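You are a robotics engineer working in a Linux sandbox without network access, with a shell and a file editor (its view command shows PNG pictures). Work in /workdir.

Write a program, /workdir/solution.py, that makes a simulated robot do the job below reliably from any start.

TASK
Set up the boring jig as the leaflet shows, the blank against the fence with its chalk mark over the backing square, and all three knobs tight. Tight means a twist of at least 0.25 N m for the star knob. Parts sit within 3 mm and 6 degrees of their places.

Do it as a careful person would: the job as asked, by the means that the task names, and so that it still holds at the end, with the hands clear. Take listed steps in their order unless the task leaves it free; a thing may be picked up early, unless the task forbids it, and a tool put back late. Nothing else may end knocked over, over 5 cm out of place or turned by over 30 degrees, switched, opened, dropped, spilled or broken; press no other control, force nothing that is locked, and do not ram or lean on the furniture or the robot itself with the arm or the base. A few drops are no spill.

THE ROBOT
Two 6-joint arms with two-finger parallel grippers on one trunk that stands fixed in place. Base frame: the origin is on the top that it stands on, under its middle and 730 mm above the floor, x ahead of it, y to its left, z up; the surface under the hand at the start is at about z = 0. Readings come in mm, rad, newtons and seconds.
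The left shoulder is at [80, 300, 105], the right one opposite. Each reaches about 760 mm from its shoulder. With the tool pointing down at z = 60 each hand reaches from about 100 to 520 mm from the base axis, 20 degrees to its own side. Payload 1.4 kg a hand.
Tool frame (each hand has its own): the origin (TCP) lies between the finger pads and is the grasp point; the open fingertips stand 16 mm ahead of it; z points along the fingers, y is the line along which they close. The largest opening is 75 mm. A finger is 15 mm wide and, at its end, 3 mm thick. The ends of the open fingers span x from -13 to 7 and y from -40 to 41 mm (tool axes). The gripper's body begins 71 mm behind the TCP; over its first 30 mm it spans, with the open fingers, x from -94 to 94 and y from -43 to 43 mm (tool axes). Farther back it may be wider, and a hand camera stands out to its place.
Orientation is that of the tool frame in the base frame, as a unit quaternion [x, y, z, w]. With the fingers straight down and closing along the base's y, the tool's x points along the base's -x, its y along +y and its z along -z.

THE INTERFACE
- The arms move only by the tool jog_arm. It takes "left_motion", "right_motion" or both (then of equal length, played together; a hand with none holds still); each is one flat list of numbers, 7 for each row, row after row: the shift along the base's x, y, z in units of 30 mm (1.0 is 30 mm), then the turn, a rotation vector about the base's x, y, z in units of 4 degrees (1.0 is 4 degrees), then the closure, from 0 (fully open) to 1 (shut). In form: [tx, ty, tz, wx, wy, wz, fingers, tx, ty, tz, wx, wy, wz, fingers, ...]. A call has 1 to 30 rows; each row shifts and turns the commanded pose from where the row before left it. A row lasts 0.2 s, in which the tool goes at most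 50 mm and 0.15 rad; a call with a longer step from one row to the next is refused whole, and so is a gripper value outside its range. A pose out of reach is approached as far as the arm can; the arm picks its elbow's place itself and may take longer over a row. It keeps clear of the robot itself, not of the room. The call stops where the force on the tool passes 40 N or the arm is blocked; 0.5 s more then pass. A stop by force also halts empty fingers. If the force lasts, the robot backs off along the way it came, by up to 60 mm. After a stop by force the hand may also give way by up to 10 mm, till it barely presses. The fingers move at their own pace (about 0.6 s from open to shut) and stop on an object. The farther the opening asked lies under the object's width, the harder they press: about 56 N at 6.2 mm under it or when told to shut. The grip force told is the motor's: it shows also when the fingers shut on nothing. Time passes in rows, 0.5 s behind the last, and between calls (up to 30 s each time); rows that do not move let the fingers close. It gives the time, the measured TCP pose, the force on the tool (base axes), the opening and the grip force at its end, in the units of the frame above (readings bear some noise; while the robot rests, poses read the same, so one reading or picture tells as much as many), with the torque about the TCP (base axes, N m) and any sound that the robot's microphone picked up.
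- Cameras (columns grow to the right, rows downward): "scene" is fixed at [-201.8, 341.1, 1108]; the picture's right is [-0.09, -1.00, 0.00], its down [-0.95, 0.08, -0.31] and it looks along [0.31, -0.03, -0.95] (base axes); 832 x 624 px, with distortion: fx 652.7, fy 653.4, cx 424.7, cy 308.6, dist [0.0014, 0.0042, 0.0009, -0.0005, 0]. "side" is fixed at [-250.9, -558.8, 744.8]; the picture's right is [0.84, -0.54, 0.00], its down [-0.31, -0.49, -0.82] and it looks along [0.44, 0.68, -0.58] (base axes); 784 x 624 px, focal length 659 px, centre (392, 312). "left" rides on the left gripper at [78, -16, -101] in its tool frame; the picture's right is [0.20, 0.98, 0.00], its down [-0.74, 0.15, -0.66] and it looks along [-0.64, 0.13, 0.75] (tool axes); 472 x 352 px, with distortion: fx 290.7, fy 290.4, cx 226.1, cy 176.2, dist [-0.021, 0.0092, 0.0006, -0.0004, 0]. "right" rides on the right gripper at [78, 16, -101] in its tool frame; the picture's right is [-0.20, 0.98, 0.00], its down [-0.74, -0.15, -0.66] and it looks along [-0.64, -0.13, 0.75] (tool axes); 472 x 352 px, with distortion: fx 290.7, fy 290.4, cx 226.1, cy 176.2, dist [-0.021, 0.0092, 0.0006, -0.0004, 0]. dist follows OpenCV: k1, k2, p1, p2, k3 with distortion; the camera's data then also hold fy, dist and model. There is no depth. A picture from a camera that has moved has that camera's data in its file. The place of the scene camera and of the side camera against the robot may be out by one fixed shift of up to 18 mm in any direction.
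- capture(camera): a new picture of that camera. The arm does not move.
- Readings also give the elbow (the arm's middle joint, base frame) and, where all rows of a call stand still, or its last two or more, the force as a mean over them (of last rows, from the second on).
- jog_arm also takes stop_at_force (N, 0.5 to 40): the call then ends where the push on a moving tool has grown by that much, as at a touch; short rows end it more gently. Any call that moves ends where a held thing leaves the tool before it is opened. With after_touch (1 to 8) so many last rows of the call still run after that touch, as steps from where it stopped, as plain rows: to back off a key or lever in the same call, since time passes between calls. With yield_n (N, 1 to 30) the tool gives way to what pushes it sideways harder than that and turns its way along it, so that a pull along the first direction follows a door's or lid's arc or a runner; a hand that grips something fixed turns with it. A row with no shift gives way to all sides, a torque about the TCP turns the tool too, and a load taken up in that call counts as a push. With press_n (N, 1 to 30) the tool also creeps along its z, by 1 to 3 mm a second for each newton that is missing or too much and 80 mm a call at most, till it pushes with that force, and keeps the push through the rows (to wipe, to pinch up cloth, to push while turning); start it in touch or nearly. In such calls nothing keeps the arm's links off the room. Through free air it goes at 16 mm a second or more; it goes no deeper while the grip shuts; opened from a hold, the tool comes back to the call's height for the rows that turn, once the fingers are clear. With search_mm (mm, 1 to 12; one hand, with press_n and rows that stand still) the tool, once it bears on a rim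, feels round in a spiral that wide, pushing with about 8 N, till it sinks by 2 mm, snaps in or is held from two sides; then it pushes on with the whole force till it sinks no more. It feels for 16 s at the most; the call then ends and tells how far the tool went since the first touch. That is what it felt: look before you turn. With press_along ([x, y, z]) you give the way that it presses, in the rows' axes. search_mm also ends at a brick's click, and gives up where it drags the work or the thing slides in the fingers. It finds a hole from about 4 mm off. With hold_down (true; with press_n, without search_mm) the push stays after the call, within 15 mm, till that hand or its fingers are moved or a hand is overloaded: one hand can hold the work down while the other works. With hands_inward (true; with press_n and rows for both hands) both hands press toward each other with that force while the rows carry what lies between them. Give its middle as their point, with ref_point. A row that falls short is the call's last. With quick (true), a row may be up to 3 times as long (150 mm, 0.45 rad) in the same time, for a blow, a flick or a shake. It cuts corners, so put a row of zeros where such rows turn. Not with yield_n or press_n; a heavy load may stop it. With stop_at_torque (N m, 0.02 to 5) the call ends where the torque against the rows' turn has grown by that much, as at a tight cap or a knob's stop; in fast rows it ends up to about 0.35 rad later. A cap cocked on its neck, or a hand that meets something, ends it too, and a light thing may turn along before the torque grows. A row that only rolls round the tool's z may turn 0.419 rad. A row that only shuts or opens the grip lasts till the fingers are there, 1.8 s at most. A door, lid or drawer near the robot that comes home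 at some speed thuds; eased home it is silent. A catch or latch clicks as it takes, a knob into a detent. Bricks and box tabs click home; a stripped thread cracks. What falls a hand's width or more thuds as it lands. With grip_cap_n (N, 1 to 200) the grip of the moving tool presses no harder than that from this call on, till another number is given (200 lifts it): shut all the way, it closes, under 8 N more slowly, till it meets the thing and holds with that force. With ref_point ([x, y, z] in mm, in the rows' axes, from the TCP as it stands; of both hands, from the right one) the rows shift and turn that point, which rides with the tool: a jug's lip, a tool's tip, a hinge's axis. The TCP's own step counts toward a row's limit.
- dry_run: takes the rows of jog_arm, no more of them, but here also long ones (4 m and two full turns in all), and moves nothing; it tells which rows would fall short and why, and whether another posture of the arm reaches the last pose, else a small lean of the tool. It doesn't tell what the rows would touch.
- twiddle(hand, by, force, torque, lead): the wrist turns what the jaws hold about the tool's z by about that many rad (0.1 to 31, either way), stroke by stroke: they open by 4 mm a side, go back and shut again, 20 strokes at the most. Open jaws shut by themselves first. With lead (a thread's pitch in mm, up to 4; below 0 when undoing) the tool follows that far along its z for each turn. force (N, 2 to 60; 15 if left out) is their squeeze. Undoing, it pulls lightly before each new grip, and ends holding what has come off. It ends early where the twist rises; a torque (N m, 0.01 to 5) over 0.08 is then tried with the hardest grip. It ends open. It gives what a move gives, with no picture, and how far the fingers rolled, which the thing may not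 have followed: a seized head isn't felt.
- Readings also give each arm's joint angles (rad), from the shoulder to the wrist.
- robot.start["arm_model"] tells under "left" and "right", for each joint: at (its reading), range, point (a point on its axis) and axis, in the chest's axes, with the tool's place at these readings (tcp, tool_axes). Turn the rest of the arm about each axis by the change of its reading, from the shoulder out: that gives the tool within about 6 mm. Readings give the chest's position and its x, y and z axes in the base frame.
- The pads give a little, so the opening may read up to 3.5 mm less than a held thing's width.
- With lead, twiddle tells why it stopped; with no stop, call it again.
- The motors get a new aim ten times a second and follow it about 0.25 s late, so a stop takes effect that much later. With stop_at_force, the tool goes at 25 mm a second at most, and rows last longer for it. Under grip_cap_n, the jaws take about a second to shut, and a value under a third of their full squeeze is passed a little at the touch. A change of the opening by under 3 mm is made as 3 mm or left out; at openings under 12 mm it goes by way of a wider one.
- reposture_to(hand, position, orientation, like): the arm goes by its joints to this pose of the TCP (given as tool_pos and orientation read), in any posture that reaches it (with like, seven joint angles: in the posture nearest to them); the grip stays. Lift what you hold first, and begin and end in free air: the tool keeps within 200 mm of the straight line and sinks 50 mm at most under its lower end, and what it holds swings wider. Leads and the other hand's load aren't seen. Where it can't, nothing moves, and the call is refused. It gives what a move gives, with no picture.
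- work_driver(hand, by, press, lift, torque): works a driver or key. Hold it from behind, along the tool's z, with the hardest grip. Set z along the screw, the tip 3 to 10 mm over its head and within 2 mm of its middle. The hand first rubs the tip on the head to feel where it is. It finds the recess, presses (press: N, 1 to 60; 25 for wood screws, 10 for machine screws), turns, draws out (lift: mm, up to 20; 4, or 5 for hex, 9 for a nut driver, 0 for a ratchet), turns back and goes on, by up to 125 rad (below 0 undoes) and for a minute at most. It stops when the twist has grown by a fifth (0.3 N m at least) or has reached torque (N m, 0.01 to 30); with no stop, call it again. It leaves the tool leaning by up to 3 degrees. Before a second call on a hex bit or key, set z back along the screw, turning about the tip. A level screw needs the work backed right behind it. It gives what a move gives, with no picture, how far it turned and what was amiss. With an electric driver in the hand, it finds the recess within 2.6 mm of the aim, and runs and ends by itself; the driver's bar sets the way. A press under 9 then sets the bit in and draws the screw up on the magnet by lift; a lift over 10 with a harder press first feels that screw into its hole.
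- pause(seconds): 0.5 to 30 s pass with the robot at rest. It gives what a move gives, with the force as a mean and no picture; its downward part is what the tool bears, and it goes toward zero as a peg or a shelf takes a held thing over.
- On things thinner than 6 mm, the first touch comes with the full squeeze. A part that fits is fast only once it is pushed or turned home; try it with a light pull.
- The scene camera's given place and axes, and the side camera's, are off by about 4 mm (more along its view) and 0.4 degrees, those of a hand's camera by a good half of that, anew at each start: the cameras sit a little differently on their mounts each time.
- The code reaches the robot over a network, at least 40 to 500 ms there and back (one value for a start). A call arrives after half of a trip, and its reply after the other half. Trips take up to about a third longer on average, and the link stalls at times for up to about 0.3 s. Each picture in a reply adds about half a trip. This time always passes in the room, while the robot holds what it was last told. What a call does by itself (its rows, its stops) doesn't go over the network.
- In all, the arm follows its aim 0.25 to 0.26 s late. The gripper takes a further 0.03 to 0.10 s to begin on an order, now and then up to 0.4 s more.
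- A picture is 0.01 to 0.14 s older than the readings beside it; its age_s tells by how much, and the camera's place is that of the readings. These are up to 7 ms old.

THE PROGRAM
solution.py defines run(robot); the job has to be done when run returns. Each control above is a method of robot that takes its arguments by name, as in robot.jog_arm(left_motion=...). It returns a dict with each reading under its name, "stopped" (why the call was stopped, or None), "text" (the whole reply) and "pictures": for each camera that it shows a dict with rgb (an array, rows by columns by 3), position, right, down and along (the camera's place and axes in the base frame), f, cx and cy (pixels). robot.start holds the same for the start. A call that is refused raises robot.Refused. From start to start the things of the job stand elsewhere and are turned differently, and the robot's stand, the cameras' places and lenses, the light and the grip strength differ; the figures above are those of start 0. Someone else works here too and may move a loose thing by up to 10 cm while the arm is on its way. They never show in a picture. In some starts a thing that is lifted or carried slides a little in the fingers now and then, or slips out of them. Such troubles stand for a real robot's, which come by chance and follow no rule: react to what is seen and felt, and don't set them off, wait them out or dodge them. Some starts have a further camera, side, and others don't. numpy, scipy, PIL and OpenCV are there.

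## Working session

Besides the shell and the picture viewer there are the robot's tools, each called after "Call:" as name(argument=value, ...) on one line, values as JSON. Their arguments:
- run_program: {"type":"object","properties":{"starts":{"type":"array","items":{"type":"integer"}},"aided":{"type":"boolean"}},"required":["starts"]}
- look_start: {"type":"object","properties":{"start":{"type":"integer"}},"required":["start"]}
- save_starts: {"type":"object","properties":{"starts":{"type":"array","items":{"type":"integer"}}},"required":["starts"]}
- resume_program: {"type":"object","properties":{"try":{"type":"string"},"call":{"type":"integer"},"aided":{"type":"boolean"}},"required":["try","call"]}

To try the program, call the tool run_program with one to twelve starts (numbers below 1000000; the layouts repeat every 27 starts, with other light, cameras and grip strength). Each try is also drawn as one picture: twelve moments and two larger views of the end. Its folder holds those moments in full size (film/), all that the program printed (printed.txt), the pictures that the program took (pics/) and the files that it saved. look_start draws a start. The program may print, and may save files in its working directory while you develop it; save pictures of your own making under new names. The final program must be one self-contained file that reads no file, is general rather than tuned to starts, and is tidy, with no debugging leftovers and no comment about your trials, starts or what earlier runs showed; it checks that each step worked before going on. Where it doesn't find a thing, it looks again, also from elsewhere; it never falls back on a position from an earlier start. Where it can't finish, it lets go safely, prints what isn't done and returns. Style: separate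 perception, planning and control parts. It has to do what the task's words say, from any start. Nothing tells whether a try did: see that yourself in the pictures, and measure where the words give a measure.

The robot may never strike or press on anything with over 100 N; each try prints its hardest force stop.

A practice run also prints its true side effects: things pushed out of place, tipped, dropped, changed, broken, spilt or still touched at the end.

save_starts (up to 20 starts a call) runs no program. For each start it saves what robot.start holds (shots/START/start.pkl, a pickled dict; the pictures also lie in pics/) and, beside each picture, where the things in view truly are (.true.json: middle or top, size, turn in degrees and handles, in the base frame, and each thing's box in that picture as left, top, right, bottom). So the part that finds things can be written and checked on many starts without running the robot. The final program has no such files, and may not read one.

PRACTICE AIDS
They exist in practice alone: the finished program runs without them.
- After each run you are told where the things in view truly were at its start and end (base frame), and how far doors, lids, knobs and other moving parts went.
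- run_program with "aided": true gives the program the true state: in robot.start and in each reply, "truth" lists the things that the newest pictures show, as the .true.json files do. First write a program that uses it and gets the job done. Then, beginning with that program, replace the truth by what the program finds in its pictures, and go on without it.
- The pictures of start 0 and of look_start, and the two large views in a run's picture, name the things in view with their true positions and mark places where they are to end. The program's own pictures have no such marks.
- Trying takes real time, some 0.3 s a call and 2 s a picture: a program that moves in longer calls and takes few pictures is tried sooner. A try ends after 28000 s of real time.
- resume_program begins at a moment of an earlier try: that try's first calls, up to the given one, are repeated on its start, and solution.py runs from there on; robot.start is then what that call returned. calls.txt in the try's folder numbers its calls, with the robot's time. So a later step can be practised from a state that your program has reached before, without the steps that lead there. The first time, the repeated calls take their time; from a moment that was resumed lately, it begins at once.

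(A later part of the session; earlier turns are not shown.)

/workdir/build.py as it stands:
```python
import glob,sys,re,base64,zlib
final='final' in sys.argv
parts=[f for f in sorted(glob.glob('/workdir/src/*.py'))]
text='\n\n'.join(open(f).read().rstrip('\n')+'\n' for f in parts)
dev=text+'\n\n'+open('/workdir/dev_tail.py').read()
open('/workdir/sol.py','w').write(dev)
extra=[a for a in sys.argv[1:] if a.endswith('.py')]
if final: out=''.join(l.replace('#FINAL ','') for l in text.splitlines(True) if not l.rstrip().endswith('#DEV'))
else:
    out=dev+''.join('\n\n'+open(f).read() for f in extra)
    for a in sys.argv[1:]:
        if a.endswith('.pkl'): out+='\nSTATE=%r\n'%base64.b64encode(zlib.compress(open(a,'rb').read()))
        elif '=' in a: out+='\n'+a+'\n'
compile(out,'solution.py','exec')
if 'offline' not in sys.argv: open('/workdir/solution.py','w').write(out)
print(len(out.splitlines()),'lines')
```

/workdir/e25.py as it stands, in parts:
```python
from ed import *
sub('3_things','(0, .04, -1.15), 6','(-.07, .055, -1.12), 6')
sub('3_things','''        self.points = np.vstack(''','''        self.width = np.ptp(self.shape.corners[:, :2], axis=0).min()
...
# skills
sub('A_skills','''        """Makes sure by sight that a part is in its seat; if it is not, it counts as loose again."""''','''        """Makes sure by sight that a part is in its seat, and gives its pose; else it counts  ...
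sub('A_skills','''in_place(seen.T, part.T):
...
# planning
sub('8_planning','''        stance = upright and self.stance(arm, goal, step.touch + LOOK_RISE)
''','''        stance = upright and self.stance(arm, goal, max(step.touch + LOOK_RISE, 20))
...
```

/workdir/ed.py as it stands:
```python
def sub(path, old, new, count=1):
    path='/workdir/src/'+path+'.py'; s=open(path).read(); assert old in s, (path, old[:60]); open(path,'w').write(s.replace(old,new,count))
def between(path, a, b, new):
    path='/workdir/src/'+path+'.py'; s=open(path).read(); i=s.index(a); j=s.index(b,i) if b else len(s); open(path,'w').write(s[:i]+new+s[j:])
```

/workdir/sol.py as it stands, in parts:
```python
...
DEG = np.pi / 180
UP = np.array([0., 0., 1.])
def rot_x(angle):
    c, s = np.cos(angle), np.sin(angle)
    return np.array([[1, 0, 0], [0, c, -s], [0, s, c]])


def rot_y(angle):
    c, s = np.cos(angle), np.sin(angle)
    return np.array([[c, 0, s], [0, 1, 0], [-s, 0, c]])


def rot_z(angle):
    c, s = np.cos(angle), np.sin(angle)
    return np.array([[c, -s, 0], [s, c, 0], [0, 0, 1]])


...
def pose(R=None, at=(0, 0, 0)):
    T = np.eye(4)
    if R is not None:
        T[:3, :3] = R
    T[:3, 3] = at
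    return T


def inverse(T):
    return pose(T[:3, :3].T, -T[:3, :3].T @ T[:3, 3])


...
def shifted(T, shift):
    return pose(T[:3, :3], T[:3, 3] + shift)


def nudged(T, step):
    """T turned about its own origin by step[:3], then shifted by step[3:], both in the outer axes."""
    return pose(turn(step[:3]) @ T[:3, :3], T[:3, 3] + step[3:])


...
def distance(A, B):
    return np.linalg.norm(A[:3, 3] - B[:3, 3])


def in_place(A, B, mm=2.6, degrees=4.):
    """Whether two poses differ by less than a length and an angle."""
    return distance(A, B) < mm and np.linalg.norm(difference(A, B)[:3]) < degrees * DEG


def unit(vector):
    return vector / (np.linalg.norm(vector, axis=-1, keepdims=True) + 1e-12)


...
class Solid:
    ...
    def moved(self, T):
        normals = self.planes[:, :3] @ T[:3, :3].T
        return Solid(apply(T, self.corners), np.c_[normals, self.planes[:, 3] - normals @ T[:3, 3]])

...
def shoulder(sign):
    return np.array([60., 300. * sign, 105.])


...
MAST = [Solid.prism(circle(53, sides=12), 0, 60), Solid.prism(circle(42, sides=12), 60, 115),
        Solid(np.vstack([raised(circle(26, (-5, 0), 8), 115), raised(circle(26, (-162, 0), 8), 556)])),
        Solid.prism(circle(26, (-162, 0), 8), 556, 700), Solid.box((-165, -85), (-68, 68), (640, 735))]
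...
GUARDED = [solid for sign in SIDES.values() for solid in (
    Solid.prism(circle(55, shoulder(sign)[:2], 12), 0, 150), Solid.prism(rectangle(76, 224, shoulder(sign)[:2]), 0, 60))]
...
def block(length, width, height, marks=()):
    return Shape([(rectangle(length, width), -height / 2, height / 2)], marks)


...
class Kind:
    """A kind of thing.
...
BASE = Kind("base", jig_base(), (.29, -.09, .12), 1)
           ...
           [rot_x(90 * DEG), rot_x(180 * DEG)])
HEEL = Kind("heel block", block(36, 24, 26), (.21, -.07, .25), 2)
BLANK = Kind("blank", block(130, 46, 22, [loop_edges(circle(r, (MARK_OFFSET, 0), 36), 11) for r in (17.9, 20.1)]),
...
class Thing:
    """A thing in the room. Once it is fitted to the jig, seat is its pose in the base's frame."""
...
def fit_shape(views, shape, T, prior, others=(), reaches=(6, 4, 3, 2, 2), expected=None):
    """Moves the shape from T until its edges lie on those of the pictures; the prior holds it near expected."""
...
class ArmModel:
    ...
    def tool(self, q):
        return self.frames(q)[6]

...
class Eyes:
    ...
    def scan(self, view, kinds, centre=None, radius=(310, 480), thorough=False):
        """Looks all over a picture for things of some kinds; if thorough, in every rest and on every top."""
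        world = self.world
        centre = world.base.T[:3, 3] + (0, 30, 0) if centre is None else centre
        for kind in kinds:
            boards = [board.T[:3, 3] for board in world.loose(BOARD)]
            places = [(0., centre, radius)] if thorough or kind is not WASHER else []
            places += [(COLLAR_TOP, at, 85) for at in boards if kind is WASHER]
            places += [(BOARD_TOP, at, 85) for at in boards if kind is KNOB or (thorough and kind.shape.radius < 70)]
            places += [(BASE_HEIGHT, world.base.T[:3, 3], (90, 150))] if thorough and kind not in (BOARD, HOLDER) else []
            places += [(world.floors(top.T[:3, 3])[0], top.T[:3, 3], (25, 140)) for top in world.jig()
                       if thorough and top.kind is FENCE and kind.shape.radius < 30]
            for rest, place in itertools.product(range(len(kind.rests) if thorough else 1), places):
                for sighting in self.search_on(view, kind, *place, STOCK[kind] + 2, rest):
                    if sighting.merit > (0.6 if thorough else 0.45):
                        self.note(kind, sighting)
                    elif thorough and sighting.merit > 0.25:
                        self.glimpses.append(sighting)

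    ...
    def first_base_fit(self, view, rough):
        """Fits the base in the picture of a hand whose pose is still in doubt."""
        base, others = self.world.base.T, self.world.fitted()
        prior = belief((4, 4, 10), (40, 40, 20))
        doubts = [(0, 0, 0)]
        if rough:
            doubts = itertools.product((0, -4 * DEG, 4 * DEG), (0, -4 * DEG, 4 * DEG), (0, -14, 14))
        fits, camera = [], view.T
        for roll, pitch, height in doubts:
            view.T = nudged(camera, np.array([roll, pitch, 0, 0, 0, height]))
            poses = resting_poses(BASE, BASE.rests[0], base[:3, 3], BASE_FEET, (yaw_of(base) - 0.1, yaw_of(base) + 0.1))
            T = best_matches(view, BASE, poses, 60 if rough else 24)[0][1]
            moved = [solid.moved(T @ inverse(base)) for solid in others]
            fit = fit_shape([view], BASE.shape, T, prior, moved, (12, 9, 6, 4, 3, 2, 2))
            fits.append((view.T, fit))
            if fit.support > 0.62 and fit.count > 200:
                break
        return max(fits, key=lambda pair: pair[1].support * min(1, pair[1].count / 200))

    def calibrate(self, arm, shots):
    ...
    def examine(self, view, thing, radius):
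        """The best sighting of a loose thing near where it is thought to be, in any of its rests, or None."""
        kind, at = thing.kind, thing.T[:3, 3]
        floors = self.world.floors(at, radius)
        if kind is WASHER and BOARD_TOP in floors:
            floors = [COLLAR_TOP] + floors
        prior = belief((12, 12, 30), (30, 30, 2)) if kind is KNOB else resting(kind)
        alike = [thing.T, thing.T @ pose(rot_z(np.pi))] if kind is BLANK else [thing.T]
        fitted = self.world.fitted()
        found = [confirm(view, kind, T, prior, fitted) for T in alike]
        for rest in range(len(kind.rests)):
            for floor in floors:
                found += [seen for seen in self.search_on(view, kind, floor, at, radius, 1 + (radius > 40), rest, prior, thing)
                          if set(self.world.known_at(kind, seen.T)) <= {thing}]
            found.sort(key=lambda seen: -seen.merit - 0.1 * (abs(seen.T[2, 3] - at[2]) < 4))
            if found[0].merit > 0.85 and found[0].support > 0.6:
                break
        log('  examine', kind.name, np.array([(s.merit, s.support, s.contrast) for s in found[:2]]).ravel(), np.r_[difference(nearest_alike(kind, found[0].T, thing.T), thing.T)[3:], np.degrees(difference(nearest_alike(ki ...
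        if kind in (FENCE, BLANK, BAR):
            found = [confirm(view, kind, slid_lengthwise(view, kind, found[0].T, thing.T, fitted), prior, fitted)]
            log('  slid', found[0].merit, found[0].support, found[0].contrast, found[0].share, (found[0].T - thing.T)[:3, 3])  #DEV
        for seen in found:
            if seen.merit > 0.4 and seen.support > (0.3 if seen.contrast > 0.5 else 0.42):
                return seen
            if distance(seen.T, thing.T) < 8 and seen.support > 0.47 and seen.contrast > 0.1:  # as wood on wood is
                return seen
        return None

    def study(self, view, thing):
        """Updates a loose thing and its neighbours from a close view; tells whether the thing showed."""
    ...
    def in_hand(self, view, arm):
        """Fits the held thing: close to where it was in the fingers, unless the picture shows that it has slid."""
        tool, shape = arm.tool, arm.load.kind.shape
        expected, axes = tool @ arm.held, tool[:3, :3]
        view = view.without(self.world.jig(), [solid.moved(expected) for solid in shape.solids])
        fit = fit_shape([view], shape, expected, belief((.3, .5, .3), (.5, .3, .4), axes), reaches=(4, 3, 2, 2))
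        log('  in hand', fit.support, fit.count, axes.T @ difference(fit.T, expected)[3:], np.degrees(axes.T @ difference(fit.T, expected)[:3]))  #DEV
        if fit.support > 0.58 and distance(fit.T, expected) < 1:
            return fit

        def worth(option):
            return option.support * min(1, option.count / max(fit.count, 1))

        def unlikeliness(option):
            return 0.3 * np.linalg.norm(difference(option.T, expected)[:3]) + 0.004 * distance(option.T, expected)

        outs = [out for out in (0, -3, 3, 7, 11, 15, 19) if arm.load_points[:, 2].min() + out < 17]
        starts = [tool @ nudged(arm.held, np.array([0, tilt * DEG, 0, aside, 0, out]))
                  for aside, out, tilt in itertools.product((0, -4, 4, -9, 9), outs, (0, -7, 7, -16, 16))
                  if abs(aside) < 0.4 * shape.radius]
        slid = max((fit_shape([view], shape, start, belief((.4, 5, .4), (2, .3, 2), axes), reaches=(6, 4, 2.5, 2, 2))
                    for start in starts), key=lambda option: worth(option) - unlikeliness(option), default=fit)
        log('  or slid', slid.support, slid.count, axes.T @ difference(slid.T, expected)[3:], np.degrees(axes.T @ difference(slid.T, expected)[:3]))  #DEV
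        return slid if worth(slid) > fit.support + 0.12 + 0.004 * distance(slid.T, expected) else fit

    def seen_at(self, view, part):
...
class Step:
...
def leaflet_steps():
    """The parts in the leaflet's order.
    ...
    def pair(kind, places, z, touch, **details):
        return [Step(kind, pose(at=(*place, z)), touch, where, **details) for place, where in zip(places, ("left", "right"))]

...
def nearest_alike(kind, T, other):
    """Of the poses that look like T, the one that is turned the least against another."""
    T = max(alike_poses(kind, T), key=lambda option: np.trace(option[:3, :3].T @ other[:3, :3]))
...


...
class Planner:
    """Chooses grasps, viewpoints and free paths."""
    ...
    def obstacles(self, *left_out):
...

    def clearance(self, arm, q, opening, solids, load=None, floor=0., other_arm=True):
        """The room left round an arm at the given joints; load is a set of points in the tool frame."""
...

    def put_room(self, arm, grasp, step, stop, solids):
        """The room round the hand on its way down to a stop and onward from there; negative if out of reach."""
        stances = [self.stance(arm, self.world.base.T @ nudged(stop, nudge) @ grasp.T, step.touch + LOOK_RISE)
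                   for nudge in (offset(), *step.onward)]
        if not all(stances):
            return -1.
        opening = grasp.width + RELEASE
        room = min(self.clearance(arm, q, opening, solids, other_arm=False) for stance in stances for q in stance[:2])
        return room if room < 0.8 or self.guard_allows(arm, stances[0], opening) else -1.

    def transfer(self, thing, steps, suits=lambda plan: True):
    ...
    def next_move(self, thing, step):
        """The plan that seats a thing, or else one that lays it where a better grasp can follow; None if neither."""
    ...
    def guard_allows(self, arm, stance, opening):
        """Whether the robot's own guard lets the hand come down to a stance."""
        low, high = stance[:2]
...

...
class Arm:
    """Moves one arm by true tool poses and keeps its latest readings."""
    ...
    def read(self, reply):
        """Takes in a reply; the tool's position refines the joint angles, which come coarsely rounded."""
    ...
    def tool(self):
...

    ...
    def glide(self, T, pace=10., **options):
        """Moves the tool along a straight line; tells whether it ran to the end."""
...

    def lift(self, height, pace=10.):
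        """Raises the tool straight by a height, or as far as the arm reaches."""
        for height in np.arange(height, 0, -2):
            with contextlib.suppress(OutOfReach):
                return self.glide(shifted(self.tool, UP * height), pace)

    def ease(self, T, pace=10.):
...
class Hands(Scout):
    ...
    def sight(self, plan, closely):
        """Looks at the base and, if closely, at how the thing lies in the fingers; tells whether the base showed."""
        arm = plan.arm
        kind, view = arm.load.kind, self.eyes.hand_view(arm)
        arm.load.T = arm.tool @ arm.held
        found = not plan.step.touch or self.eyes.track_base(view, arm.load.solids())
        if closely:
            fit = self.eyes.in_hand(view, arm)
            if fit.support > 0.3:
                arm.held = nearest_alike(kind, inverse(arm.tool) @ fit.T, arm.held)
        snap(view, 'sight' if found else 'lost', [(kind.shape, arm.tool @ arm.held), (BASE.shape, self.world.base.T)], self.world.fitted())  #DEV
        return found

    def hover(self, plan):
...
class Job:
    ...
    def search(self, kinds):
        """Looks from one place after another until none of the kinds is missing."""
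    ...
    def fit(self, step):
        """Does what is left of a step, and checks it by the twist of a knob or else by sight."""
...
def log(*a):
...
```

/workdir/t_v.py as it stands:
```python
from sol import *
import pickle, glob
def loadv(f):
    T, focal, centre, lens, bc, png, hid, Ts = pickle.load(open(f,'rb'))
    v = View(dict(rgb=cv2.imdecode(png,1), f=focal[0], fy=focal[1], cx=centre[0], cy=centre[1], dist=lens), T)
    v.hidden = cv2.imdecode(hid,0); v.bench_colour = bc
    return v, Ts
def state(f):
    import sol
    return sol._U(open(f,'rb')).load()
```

```bash
cd /workdir && cat > t_cal.py <<'E'
import glob,re
for d in sorted(glob.glob('runs/02[45]_*')+glob.glob('runs/03[0-9]_*')):
    try: L=open(d+'/log.txt').read().split('\n')
    except Exception: continue
    step='start'; out=[]; last=None; pk={'left':[], 'right':[]}; side=None; n=0
    for l in L:
        if 'STEP' in l: step=l.split()[-1]
        if ' mount ' in l: out.append([step,0,0,0])
        m=re.search(r'calibrate (\d+) \[(.*?)\]',l)
        if m: out[-1][1]=int(m.group(1)); out[-1][2]=max(map(float,m.group(2).split()))
        m=re.search(r'calibration view (\d)',l)
        if m: out[-1][3]=max(out[-1][3],int(m.group(1))+1)
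        m=re.search(r' plan (\w+) \S+ \S+ \S+ True',l)
        if m: side=m.group(1); pk[side].append(0)
        if ' peck ' in l and side: pk[side][-1]+=1
    print(d[5:],' '.join('%s:%d/%d(%.1f)'%(o[0],o[1],o[3],o[2]) for o in out),'| L',*pk['left'],'| R',*pk['right'])
E
python3 t_cal.py; cat src/6_calibration.py
```

```text
024_start135 start:9/9(2.4) | L 1 1 1 1 1 1 1 23 1 1 1 1 1 | R
024_start136 start:8/9(2.1) square:8/9(2.2) | L 0 1 1 1 1 1 | R 6 23 1 1 1 11 1 0 1
024_start137 start:9/9(1.9) | L 1 1 1 1 1 1 1 1 1 1 1 1 | R
024_start139 start:9/9(1.7) | L 5 1 1 1 1 0 0 0 0 | R
024_start142 start:8/9(2.9) | L 1 0 3 1 0 1 1 1 1 1 1 1 2 1 | R
024_start145 start:9/9(1.8) square:7/9(2.3) | L 1 1 1 3 1 | R 12 1 1 1 15 0 1 1
024_start146 start:9/9(2.0) | L 2 2 1 1 1 1 1 1 2 1 23 23 9 1 | R
024_start148 start:5/9(1.5) square:9/9(1.9) | L 1 1 1 1 1 1 | R 0 0 0 0 5 1 1 2 4 1
024_start149 start:8/9(2.6) knob:4/9(2.1) | L 1 1 1 1 1 1 0 1 1 | R 0 1 1 2 1
024_start153 start:9/9(2.0) start:7/9(1.7) | L 1 1 1 1 1 1 1 1 1 1 1 | R 12
024_start155 start:9/9(1.4) blank:8/9(4.2) | L 1 1 1 1 1 1 2 1 2 1 1 | R 1
024_start158 start:9/9(1.7) | L 0 7 1 1 1 1 1 1 1 2 1 1 1 | R
025_start166 start:9/9(2.3) block:6/9(2.5) | L 1 1 2 1 1 1 1 1 1 1 1 | R 0 2
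025_start167 start:8/9(1.7) square:8/9(1.4) | L 1 1 1 1 1 1 | R 4 1 1 5 1 1
025_start170 start:8/9(1.9) square:8/9(1.9) | L 1 1 1 1 | R 1 3 1 1 1 2 1 1
025_start171 start:9/9(2.4) square:8/9(2.0) | L 2 1 1 1 1 1 1 1 | R 4 0 1 3 0 1
025_start177 start:9/9(1.7) blank:5/9(5.9) | L 6 2 1 1 1 1 1 4 0 3 1 1 | R 1
025_start178 start:8/9(2.0) washer:6/9(3.4) | L 4 1 1 23 0 | R
025_start179 start:9/9(2.5) square:9/9(4.5) | L 1 1 1 1 1 1 1 | R 1 1 1 1 1
025_start181 start:9/9(2.1) | L 5 1 1 1 1 1 1 | R
025_start183 start:7/9(1.7) pin:5/9(4.5) | L 1 1 1 1 1 1 1 | R
025_start184 start:9/9(2.3) blank:4/9(2.3) | L 8 1 1 1 1 1 1 1 1 2 1 | R 0 1 1
025_start187 start:9/9(1.6) | L 2 1 1 1 1 1 1 | R
025_start188 start:9/9(1.6) | L 3 1 1 1 1 1 1 1 1 1 1 1 | R
030_start189 start:9/9(1.8) | L 2 1 1 1 1 1 1 1 1 1 1 1 | R
030_start190 start:9/9(2.1) start:9/9(2.3) | L 1 1 1 4 1 | R 4 1 1 1 7 1 1
030_start194 start:9/9(2.3) square:9/9(3.4) | L 2 2 1 1 1 1 | R 1 1 1 1 1 1
030_start200 start:9/9(1.8) | L 2 1 1 1 1 1 1 1 1 1 1 1 | R
030_start202 start:9/9(1.7) square:9/9(1.9) | L 1 1 1 1 1 1 | R 14 0 1 0 0 1 2 5 1
030_start205 start:9/9(1.7) knob:6/9(4.7) | L 4 1 1 1 1 1 1 | R 0 1
030_start207 start:8/9(2.2) | L 3 2 1 1 1 1 1 4 23 4 1 1 1 | R
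030_start208 start:9/9(1.8) | L 1 0 1 1 1 1 1 1 1 6 1 1 1 | R
030_start209 start:9/9(2.3) blank:3/9(1.1) blank:4/9(2.8) | L 1 1 1 1 1 1 1 1 4 1 1 | R 1
030_start210 start:8/9(1.9) block:5/9(4.7) | L 1 2 1 1 1 1 1 1 1 1 | R 0 2 1
030_start212 start:9/9(1.2) | L 1 1 1 1 1 1 1 1 1 1 1 1 | R
030_start214 start:9/9(2.7) | L 3 0 1 1 1 1 1 1 0 1 1 1 1 1 | R
# ======================================================================================
# Perception: where the hand truly is
# ======================================================================================

FINGER_CORNERS = np.array([(5.8, 0.15, 16.45), (6.65, 2.65, 16.4), (6.85, 7.45, -11.25), (7, 23.75, -50.7),
                           (-5.6, -0.1, 15.35), (-45.3, 1.6, -31)])


def finger_outline(opening, origin):
    """The edges of the open fingers that their camera sees, as a shape about the given point of the tool."""
    marks = []
    for side in (1, -1):
        corners = FINGER_CORNERS * (1, side, 1) + (0, side * opening / 2, 0) - origin
        for a, b, start, end in ((1, 2, .12, .88), (2, 3, .12, .88), (0, 1, .2, .8), (4, 5, .06, .8), (0, 4, .25, .8)):
            edge = corners[b] - corners[a]
            marks.append(line_edges(corners[a] + start * edge, corners[a] + end * edge, 1))
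    return Shape([], marks)


def camera_mount(shots):
    """The camera's true pose in the tool frame, from where the open fingers show in its pictures."""
    mount = shots[0].mount
    fingers = finger_outline(np.mean([shot.opening for shot in shots]), mount[:3, 3])
    views = [View(shot.picture, mount) for shot in shots]
    origin = pose(at=mount[:3, 3])
    fits = [fit_shape(views, fingers, shifted(origin, mount[:3, :2] @ start), belief((.25,) * 3, (2.5,) * 3),
                      reaches=(8, 6, 4, 3, 2.5, 2.5), expected=origin)
            for start in ((0, 0), (3, 0), (-3, 0), (0, 3), (0, -3))]
    best = max(fits, key=lambda fit: fit.support)
    log('mount', best.support, show(inverse(origin) @ best.T))  #DEV
    return origin @ inverse(best.T) @ mount


@dataclass
class Shot:
    """A hand camera's picture with the arm's state at that time."""
    picture: dict
    joints: np.ndarray
    opening: float
    mount: np.ndarray


class ArmModel:
    """Maps joint readings to the true poses of the links, the tool and its camera.

    Its errors are: six joint offsets, the sag of four joints under the hand's weight, the tool's turn and shift
    on the wrist, the tilt of the whole arm about x and y, and by how much the tool is off in the home pose.
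    """
    USUAL = np.r_[np.array([0, .5, 0, 0, 0, 0]) * DEG, .002, 0, .006, .007, 0, 0, 0, -1, 0, -1, 0, -.8 * DEG, 0, 0, 0]
    SPREAD = np.r_[np.repeat([.6, 3], 3) * DEG, np.full(4, .003), np.repeat([.4 * DEG, 2.5], 3), .3 * DEG, .6 * DEG, 2, 2, 2]
    HOME = np.array([0, .45, 1.33, 1.38, np.pi / 2, 0])
    SWING_PLAY = 0.13 * DEG

    def __init__(self, sign):
        self.sign = sign
        self.mount = None
        self.calibrated = False
        self.set_errors(self.USUAL)

    def set_errors(self, errors):
        self.errors = errors
        self.wrist, self.foot = pose(turn(errors[10:13]), errors[13:16]), pose(turn(np.r_[errors[16:18], 0]))
        self.foot[:3, 3] = errors[18:] + (link_frames(self.HOME, self.sign)[6] - self.tool(self.HOME))[:3, 3]

    def bend(self, q):
        """What the true joint angles exceed the readings by."""
        frames = link_frames(q, self.sign)
        weight = apply(frames[5], (10, 0, 80))
        axes = [frames[1][:3, 1], frames[2][:3, 1], frames[3][:3, 1], -self.sign * frames[4][:3, 0]]
        levers = [axis @ np.cross(weight - frame[:3, 3], -UP) for axis, frame in zip(axes, frames[1:5])]
        return self.errors[:6] + np.r_[0, self.errors[6:10] * (np.array(levers) - (300, 230, 0, 0)) / 100, 0]

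    def frames(self, q):
        frames = [self.foot @ frame for frame in link_frames(q + self.bend(q), self.sign)]
        return frames[:6] + [frames[6] @ self.wrist]

    def tool(self, q):
        return self.frames(q)[6]

    def joints_for(self, T):
        """The readings at which the tool truly is at T, or None if the arm cannot get there."""
        q = solve_joints(inverse(self.foot) @ T @ inverse(self.wrist), self.sign)
        if joint_room(q) < -0.07:
            return None
        q = q - self.bend(q - self.errors[:6])
        return q if joint_room(q) > 0.012 else None

    def calibrate(self, sightings, base, freedom):
        """Fits the errors to (joints, camera pose used, fit of the base); gives the base's pose and each one's misfit.

        The base lies level at its known height; freedom tells how well its x, y and yaw are known.
        """
        noise = np.diag(np.r_[np.full(3, 0.13 * DEG), np.full(3, 0.35)] ** 2)
        weights = [np.linalg.cholesky(np.linalg.inv(np.linalg.inv(fit.information + 1e-6 * np.eye(6)) + noise)).T
                   for _, _, fit in sightings]

        def adopt(x):
            self.set_errors(self.USUAL + self.SPREAD * x[3:])
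            return nudged(base, np.r_[0, 0, x[2] * freedom[2], x[:2] * freedom[:2], 0])

        def misfits(x):
            T = adopt(x)
            return [weight @ difference(used @ inverse(self.tool(q) @ self.mount) @ T, fit.T)
                    for (q, used, fit), weight in zip(sightings, weights)]

        x = np.r_[np.zeros(3), (self.errors - self.USUAL) / self.SPREAD]
        for loss in ("linear", "soft_l1"):
            x = least_squares(lambda x: np.concatenate([x, *misfits(x)]), x, loss=loss, f_scale=2, max_nfev=7).x
        misses = np.linalg.norm(misfits(x), axis=1)
        log('calibrate', len(sightings), misses.round(1), np.degrees(self.errors[:6]).round(1), np.degrees(self.errors[16:18]), self.errors[18:].round(1))  #DEV
        return adopt(x), misses
```

```bash
cd /workdir && python3 - <<'E'
import sys; sys.path.insert(0,'/workdir')
from ed import *
sub('3_things','HEEL = Kind("heel block", block(36, 24, 26), (.21, -.07, .25), 2)','HEEL = Kind("heel block", block(36, 24, 26), (.21, -.07, .25), 2, [rot_x(90 * DEG), rot_y(90 * DEG)])')
sub('7_eyes','''            found.sort(key=lambda seen: -seen.merit - 0.1 * (abs(seen.T[2, 3] - at[2]) < 4))
''','''            found.sort(key=lambda seen: -seen.merit - 0.1 * (abs(seen.T[2, 3] - at[2]) < 4)
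                       - 0.1 * (kind is HEEL and abs(seen.T[2, 2]) > 0.9))  # it looks much the same on its side
''')
sub('7_eyes','''                    if sighting.merit > (0.6 if thorough else 0.45):
''','''                    if sighting.merit > (0.6 if thorough and sighting.support < 0.54 else 0.45):
''')
sub('7_eyes','''        return slid if worth(slid) > fit.support + 0.12 + 0.004 * distance(slid.T, expected) else fit
''','''        return slid if worth(slid) - unlikeliness(slid) > fit.support + 0.12 else fit
''')
sub('7_eyes','''        return max(fits, key=lambda pair: pair[1].support * min(1, pair[1].count / 200))
''','''        else:
            view.T = camera
            fits.append((camera, fit_shape([view], BASE.shape, base, prior, others, (9, 6, 4, 3, 2, 2))))
        return max(fits, key=lambda pair: pair[1].support * min(1, pair[1].count / 200))
''')
sub('8_planning','''    def put_room(self, arm, grasp, step, stop, solids):
        """The room round the hand on its way down to a stop and onward from there; negative if out of reach."""
''','''    def put_room(self, arm, grasp, step, stop, solids):
        """The room round the hand on its way down to a stop and onward from there; far below zero if out of reach."""
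''')
sub('8_planning','''        if not all(stances):
            return -1.
        opening''','''        if not all(stances):
            return -np.inf
        opening''')
sub('8_planning','''self.guard_allows(arm, stances[0], opening) else -1.
''','''self.guard_allows(arm, stances[0], opening) else -np.inf

    def still_fits(self, plan, held):
        """Whether the hand has room to bring a thing to its stop after it has turned in the fingers."""
        base = self.world.base
        solids = self.obstacles(base) + [solid.moved(base.T) for solid in plan.step.ground]
        return (in_place(held, inverse(plan.grasp.T), np.inf, 7)
                or self.put_room(plan.arm, replace(plan.grasp, T=inverse(held)), plan.step, plan.stop, solids) > -3)
''')
sub('A_skills','''            if fit.support > 0.3:
                arm.held = nearest_alike(kind, inverse(arm.tool) @ fit.T, arm.held)
''','''            held = nearest_alike(kind, inverse(arm.tool) @ fit.T, arm.held)
            if fit.support > 0.3 and self.planner.still_fits(plan, held):
                arm.held = held
''')
sub('9_arm','''        """Raises the tool straight by a height, or as far as the arm reaches."""
        for height in np.arange(height, 0, -2):
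            with contextlib.suppress(OutOfReach):
                return self.glide(shifted(self.tool, UP * height), pace)
''','''        """Raises the tool straight by a height; at the end of its reach it leans outward a little, or rises less."""
        outward = np.cross(unit(np.r_[self.tool[:2, 3] - shoulder(self.sign)[:2], 0]), UP)
        for rise, lean in itertools.product(np.arange(height, 0, -2), (0, 0.15 * DEG, 0.35 * DEG)):
            with contextlib.suppress(OutOfReach):
                return self.glide(nudged(self.tool, np.r_[outward * lean, UP] * rise), pace)
''')
E
python3 build.py offline; cat > t_h2.py <<'E'
from t_v import *
import time
Arm.may_reach=lambda s,a,q,o: Planner([s],None).clearance(s,q,o,GUARDED+MAST,floor=-100,other_arm=False)>-3
d=state('runs/030_start205/state_0448.pkl'); h=d['hands']; w=h.world; e=h.eyes; pl=h.planner; plan=d['plan']; a=plan.arm
print(pl.still_fits(plan,a.held),pl.still_fits(plan,nudged(a.held,np.r_[0,-18.3*DEG,0,-2.3,0,-5.56])),pl.still_fits(plan,nudged(a.held,np.r_[0,10*DEG,0,0,0,3])))
v,Ts=loadv('runs/030_start205/v_0457_study.pkl'); th=Thing(HEEL,Ts[0]); w.things.append(th); a.load=None
print(e.study(v,th),th.T.round(2))
st=leaflet_steps()[8]
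for T in (th.T,pose(rot_z(.3)@rot_x(np.pi/2),(200,-150,12)),pose(rot_z(1.3)@rot_y(np.pi/2),(200,-150,18)),pose(rot_z(2.3)@rot_x(np.pi/2),(420,250,12))):
    th.T=T
    for k in range(4):
        t0=time.time(); p=pl.next_move(th,st)
        print(p and (p.arm.side,p.grasp.pitch,p.grasp.width,round(p.cost,1),p.step is st,p.step.seat[2,2].round(2)),round(time.time()-t0,1))
        if not p or p.step is st: break
        th.T=w.base.T@p.step.seat
    print()
E
python3 t_h2.py
```

```text
2871 lines
True False True
True [[ -0.91   0.     0.42 209.16]
 [  0.42   0.     0.91 -41.01]
 [  0.     1.    -0.    49.28]
 [  0.     0.     0.     1.  ]]
None 0.3

None 0.2

None 0.1

None 0.0
```

```bash
cd /workdir; wc -l src/*.py; cat t_h2.py
```

```text
    15 src/0_head.py
   148 src/1_geometry.py
   108 src/2_robot.py
   205 src/3_things.py
   182 src/4_vision.py
   199 src/5_search.py
   111 src/6_calibration.py
   358 src/7_eyes.py
   577 src/8_planning.py
   218 src/9_arm.py
   483 src/A_skills.py
   182 src/B_job.py
  2786 total
from t_v import *
import time
Arm.may_reach=lambda s,a,q,o: Planner([s],None).clearance(s,q,o,GUARDED+MAST,floor=-100,other_arm=False)>-3
d=state('runs/030_start205/state_0448.pkl'); h=d['hands']; w=h.world; e=h.eyes; pl=h.planner; plan=d['plan']; a=plan.arm
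print(pl.still_fits(plan,a.held),pl.still_fits(plan,nudged(a.held,np.r_[0,-18.3*DEG,0,-2.3,0,-5.56])),pl.still_fits(plan,nudged(a.held,np.r_[0,10*DEG,0,0,0,3])))
v,Ts=loadv('runs/030_start205/v_0457_study.pkl'); th=Thing(HEEL,Ts[0]); w.things.append(th); a.load=None
print(e.study(v,th),th.T.round(2))
st=leaflet_steps()[8]
for T in (th.T,pose(rot_z(.3)@rot_x(np.pi/2),(200,-150,12)),pose(rot_z(1.3)@rot_y(np.pi/2),(200,-150,18)),pose(rot_z(2.3)@rot_x(np.pi/2),(420,250,12))):
    th.T=T
    for k in range(4):
        t0=time.time(); p=pl.next_move(th,st)
        print(p and (p.arm.side,p.grasp.pitch,p.grasp.width,round(p.cost,1),p.step is st,p.step.seat[2,2].round(2)),round(time.time()-t0,1))
        if not p or p.step is st: break
        th.T=w.base.T@p.step.seat
    print()
```

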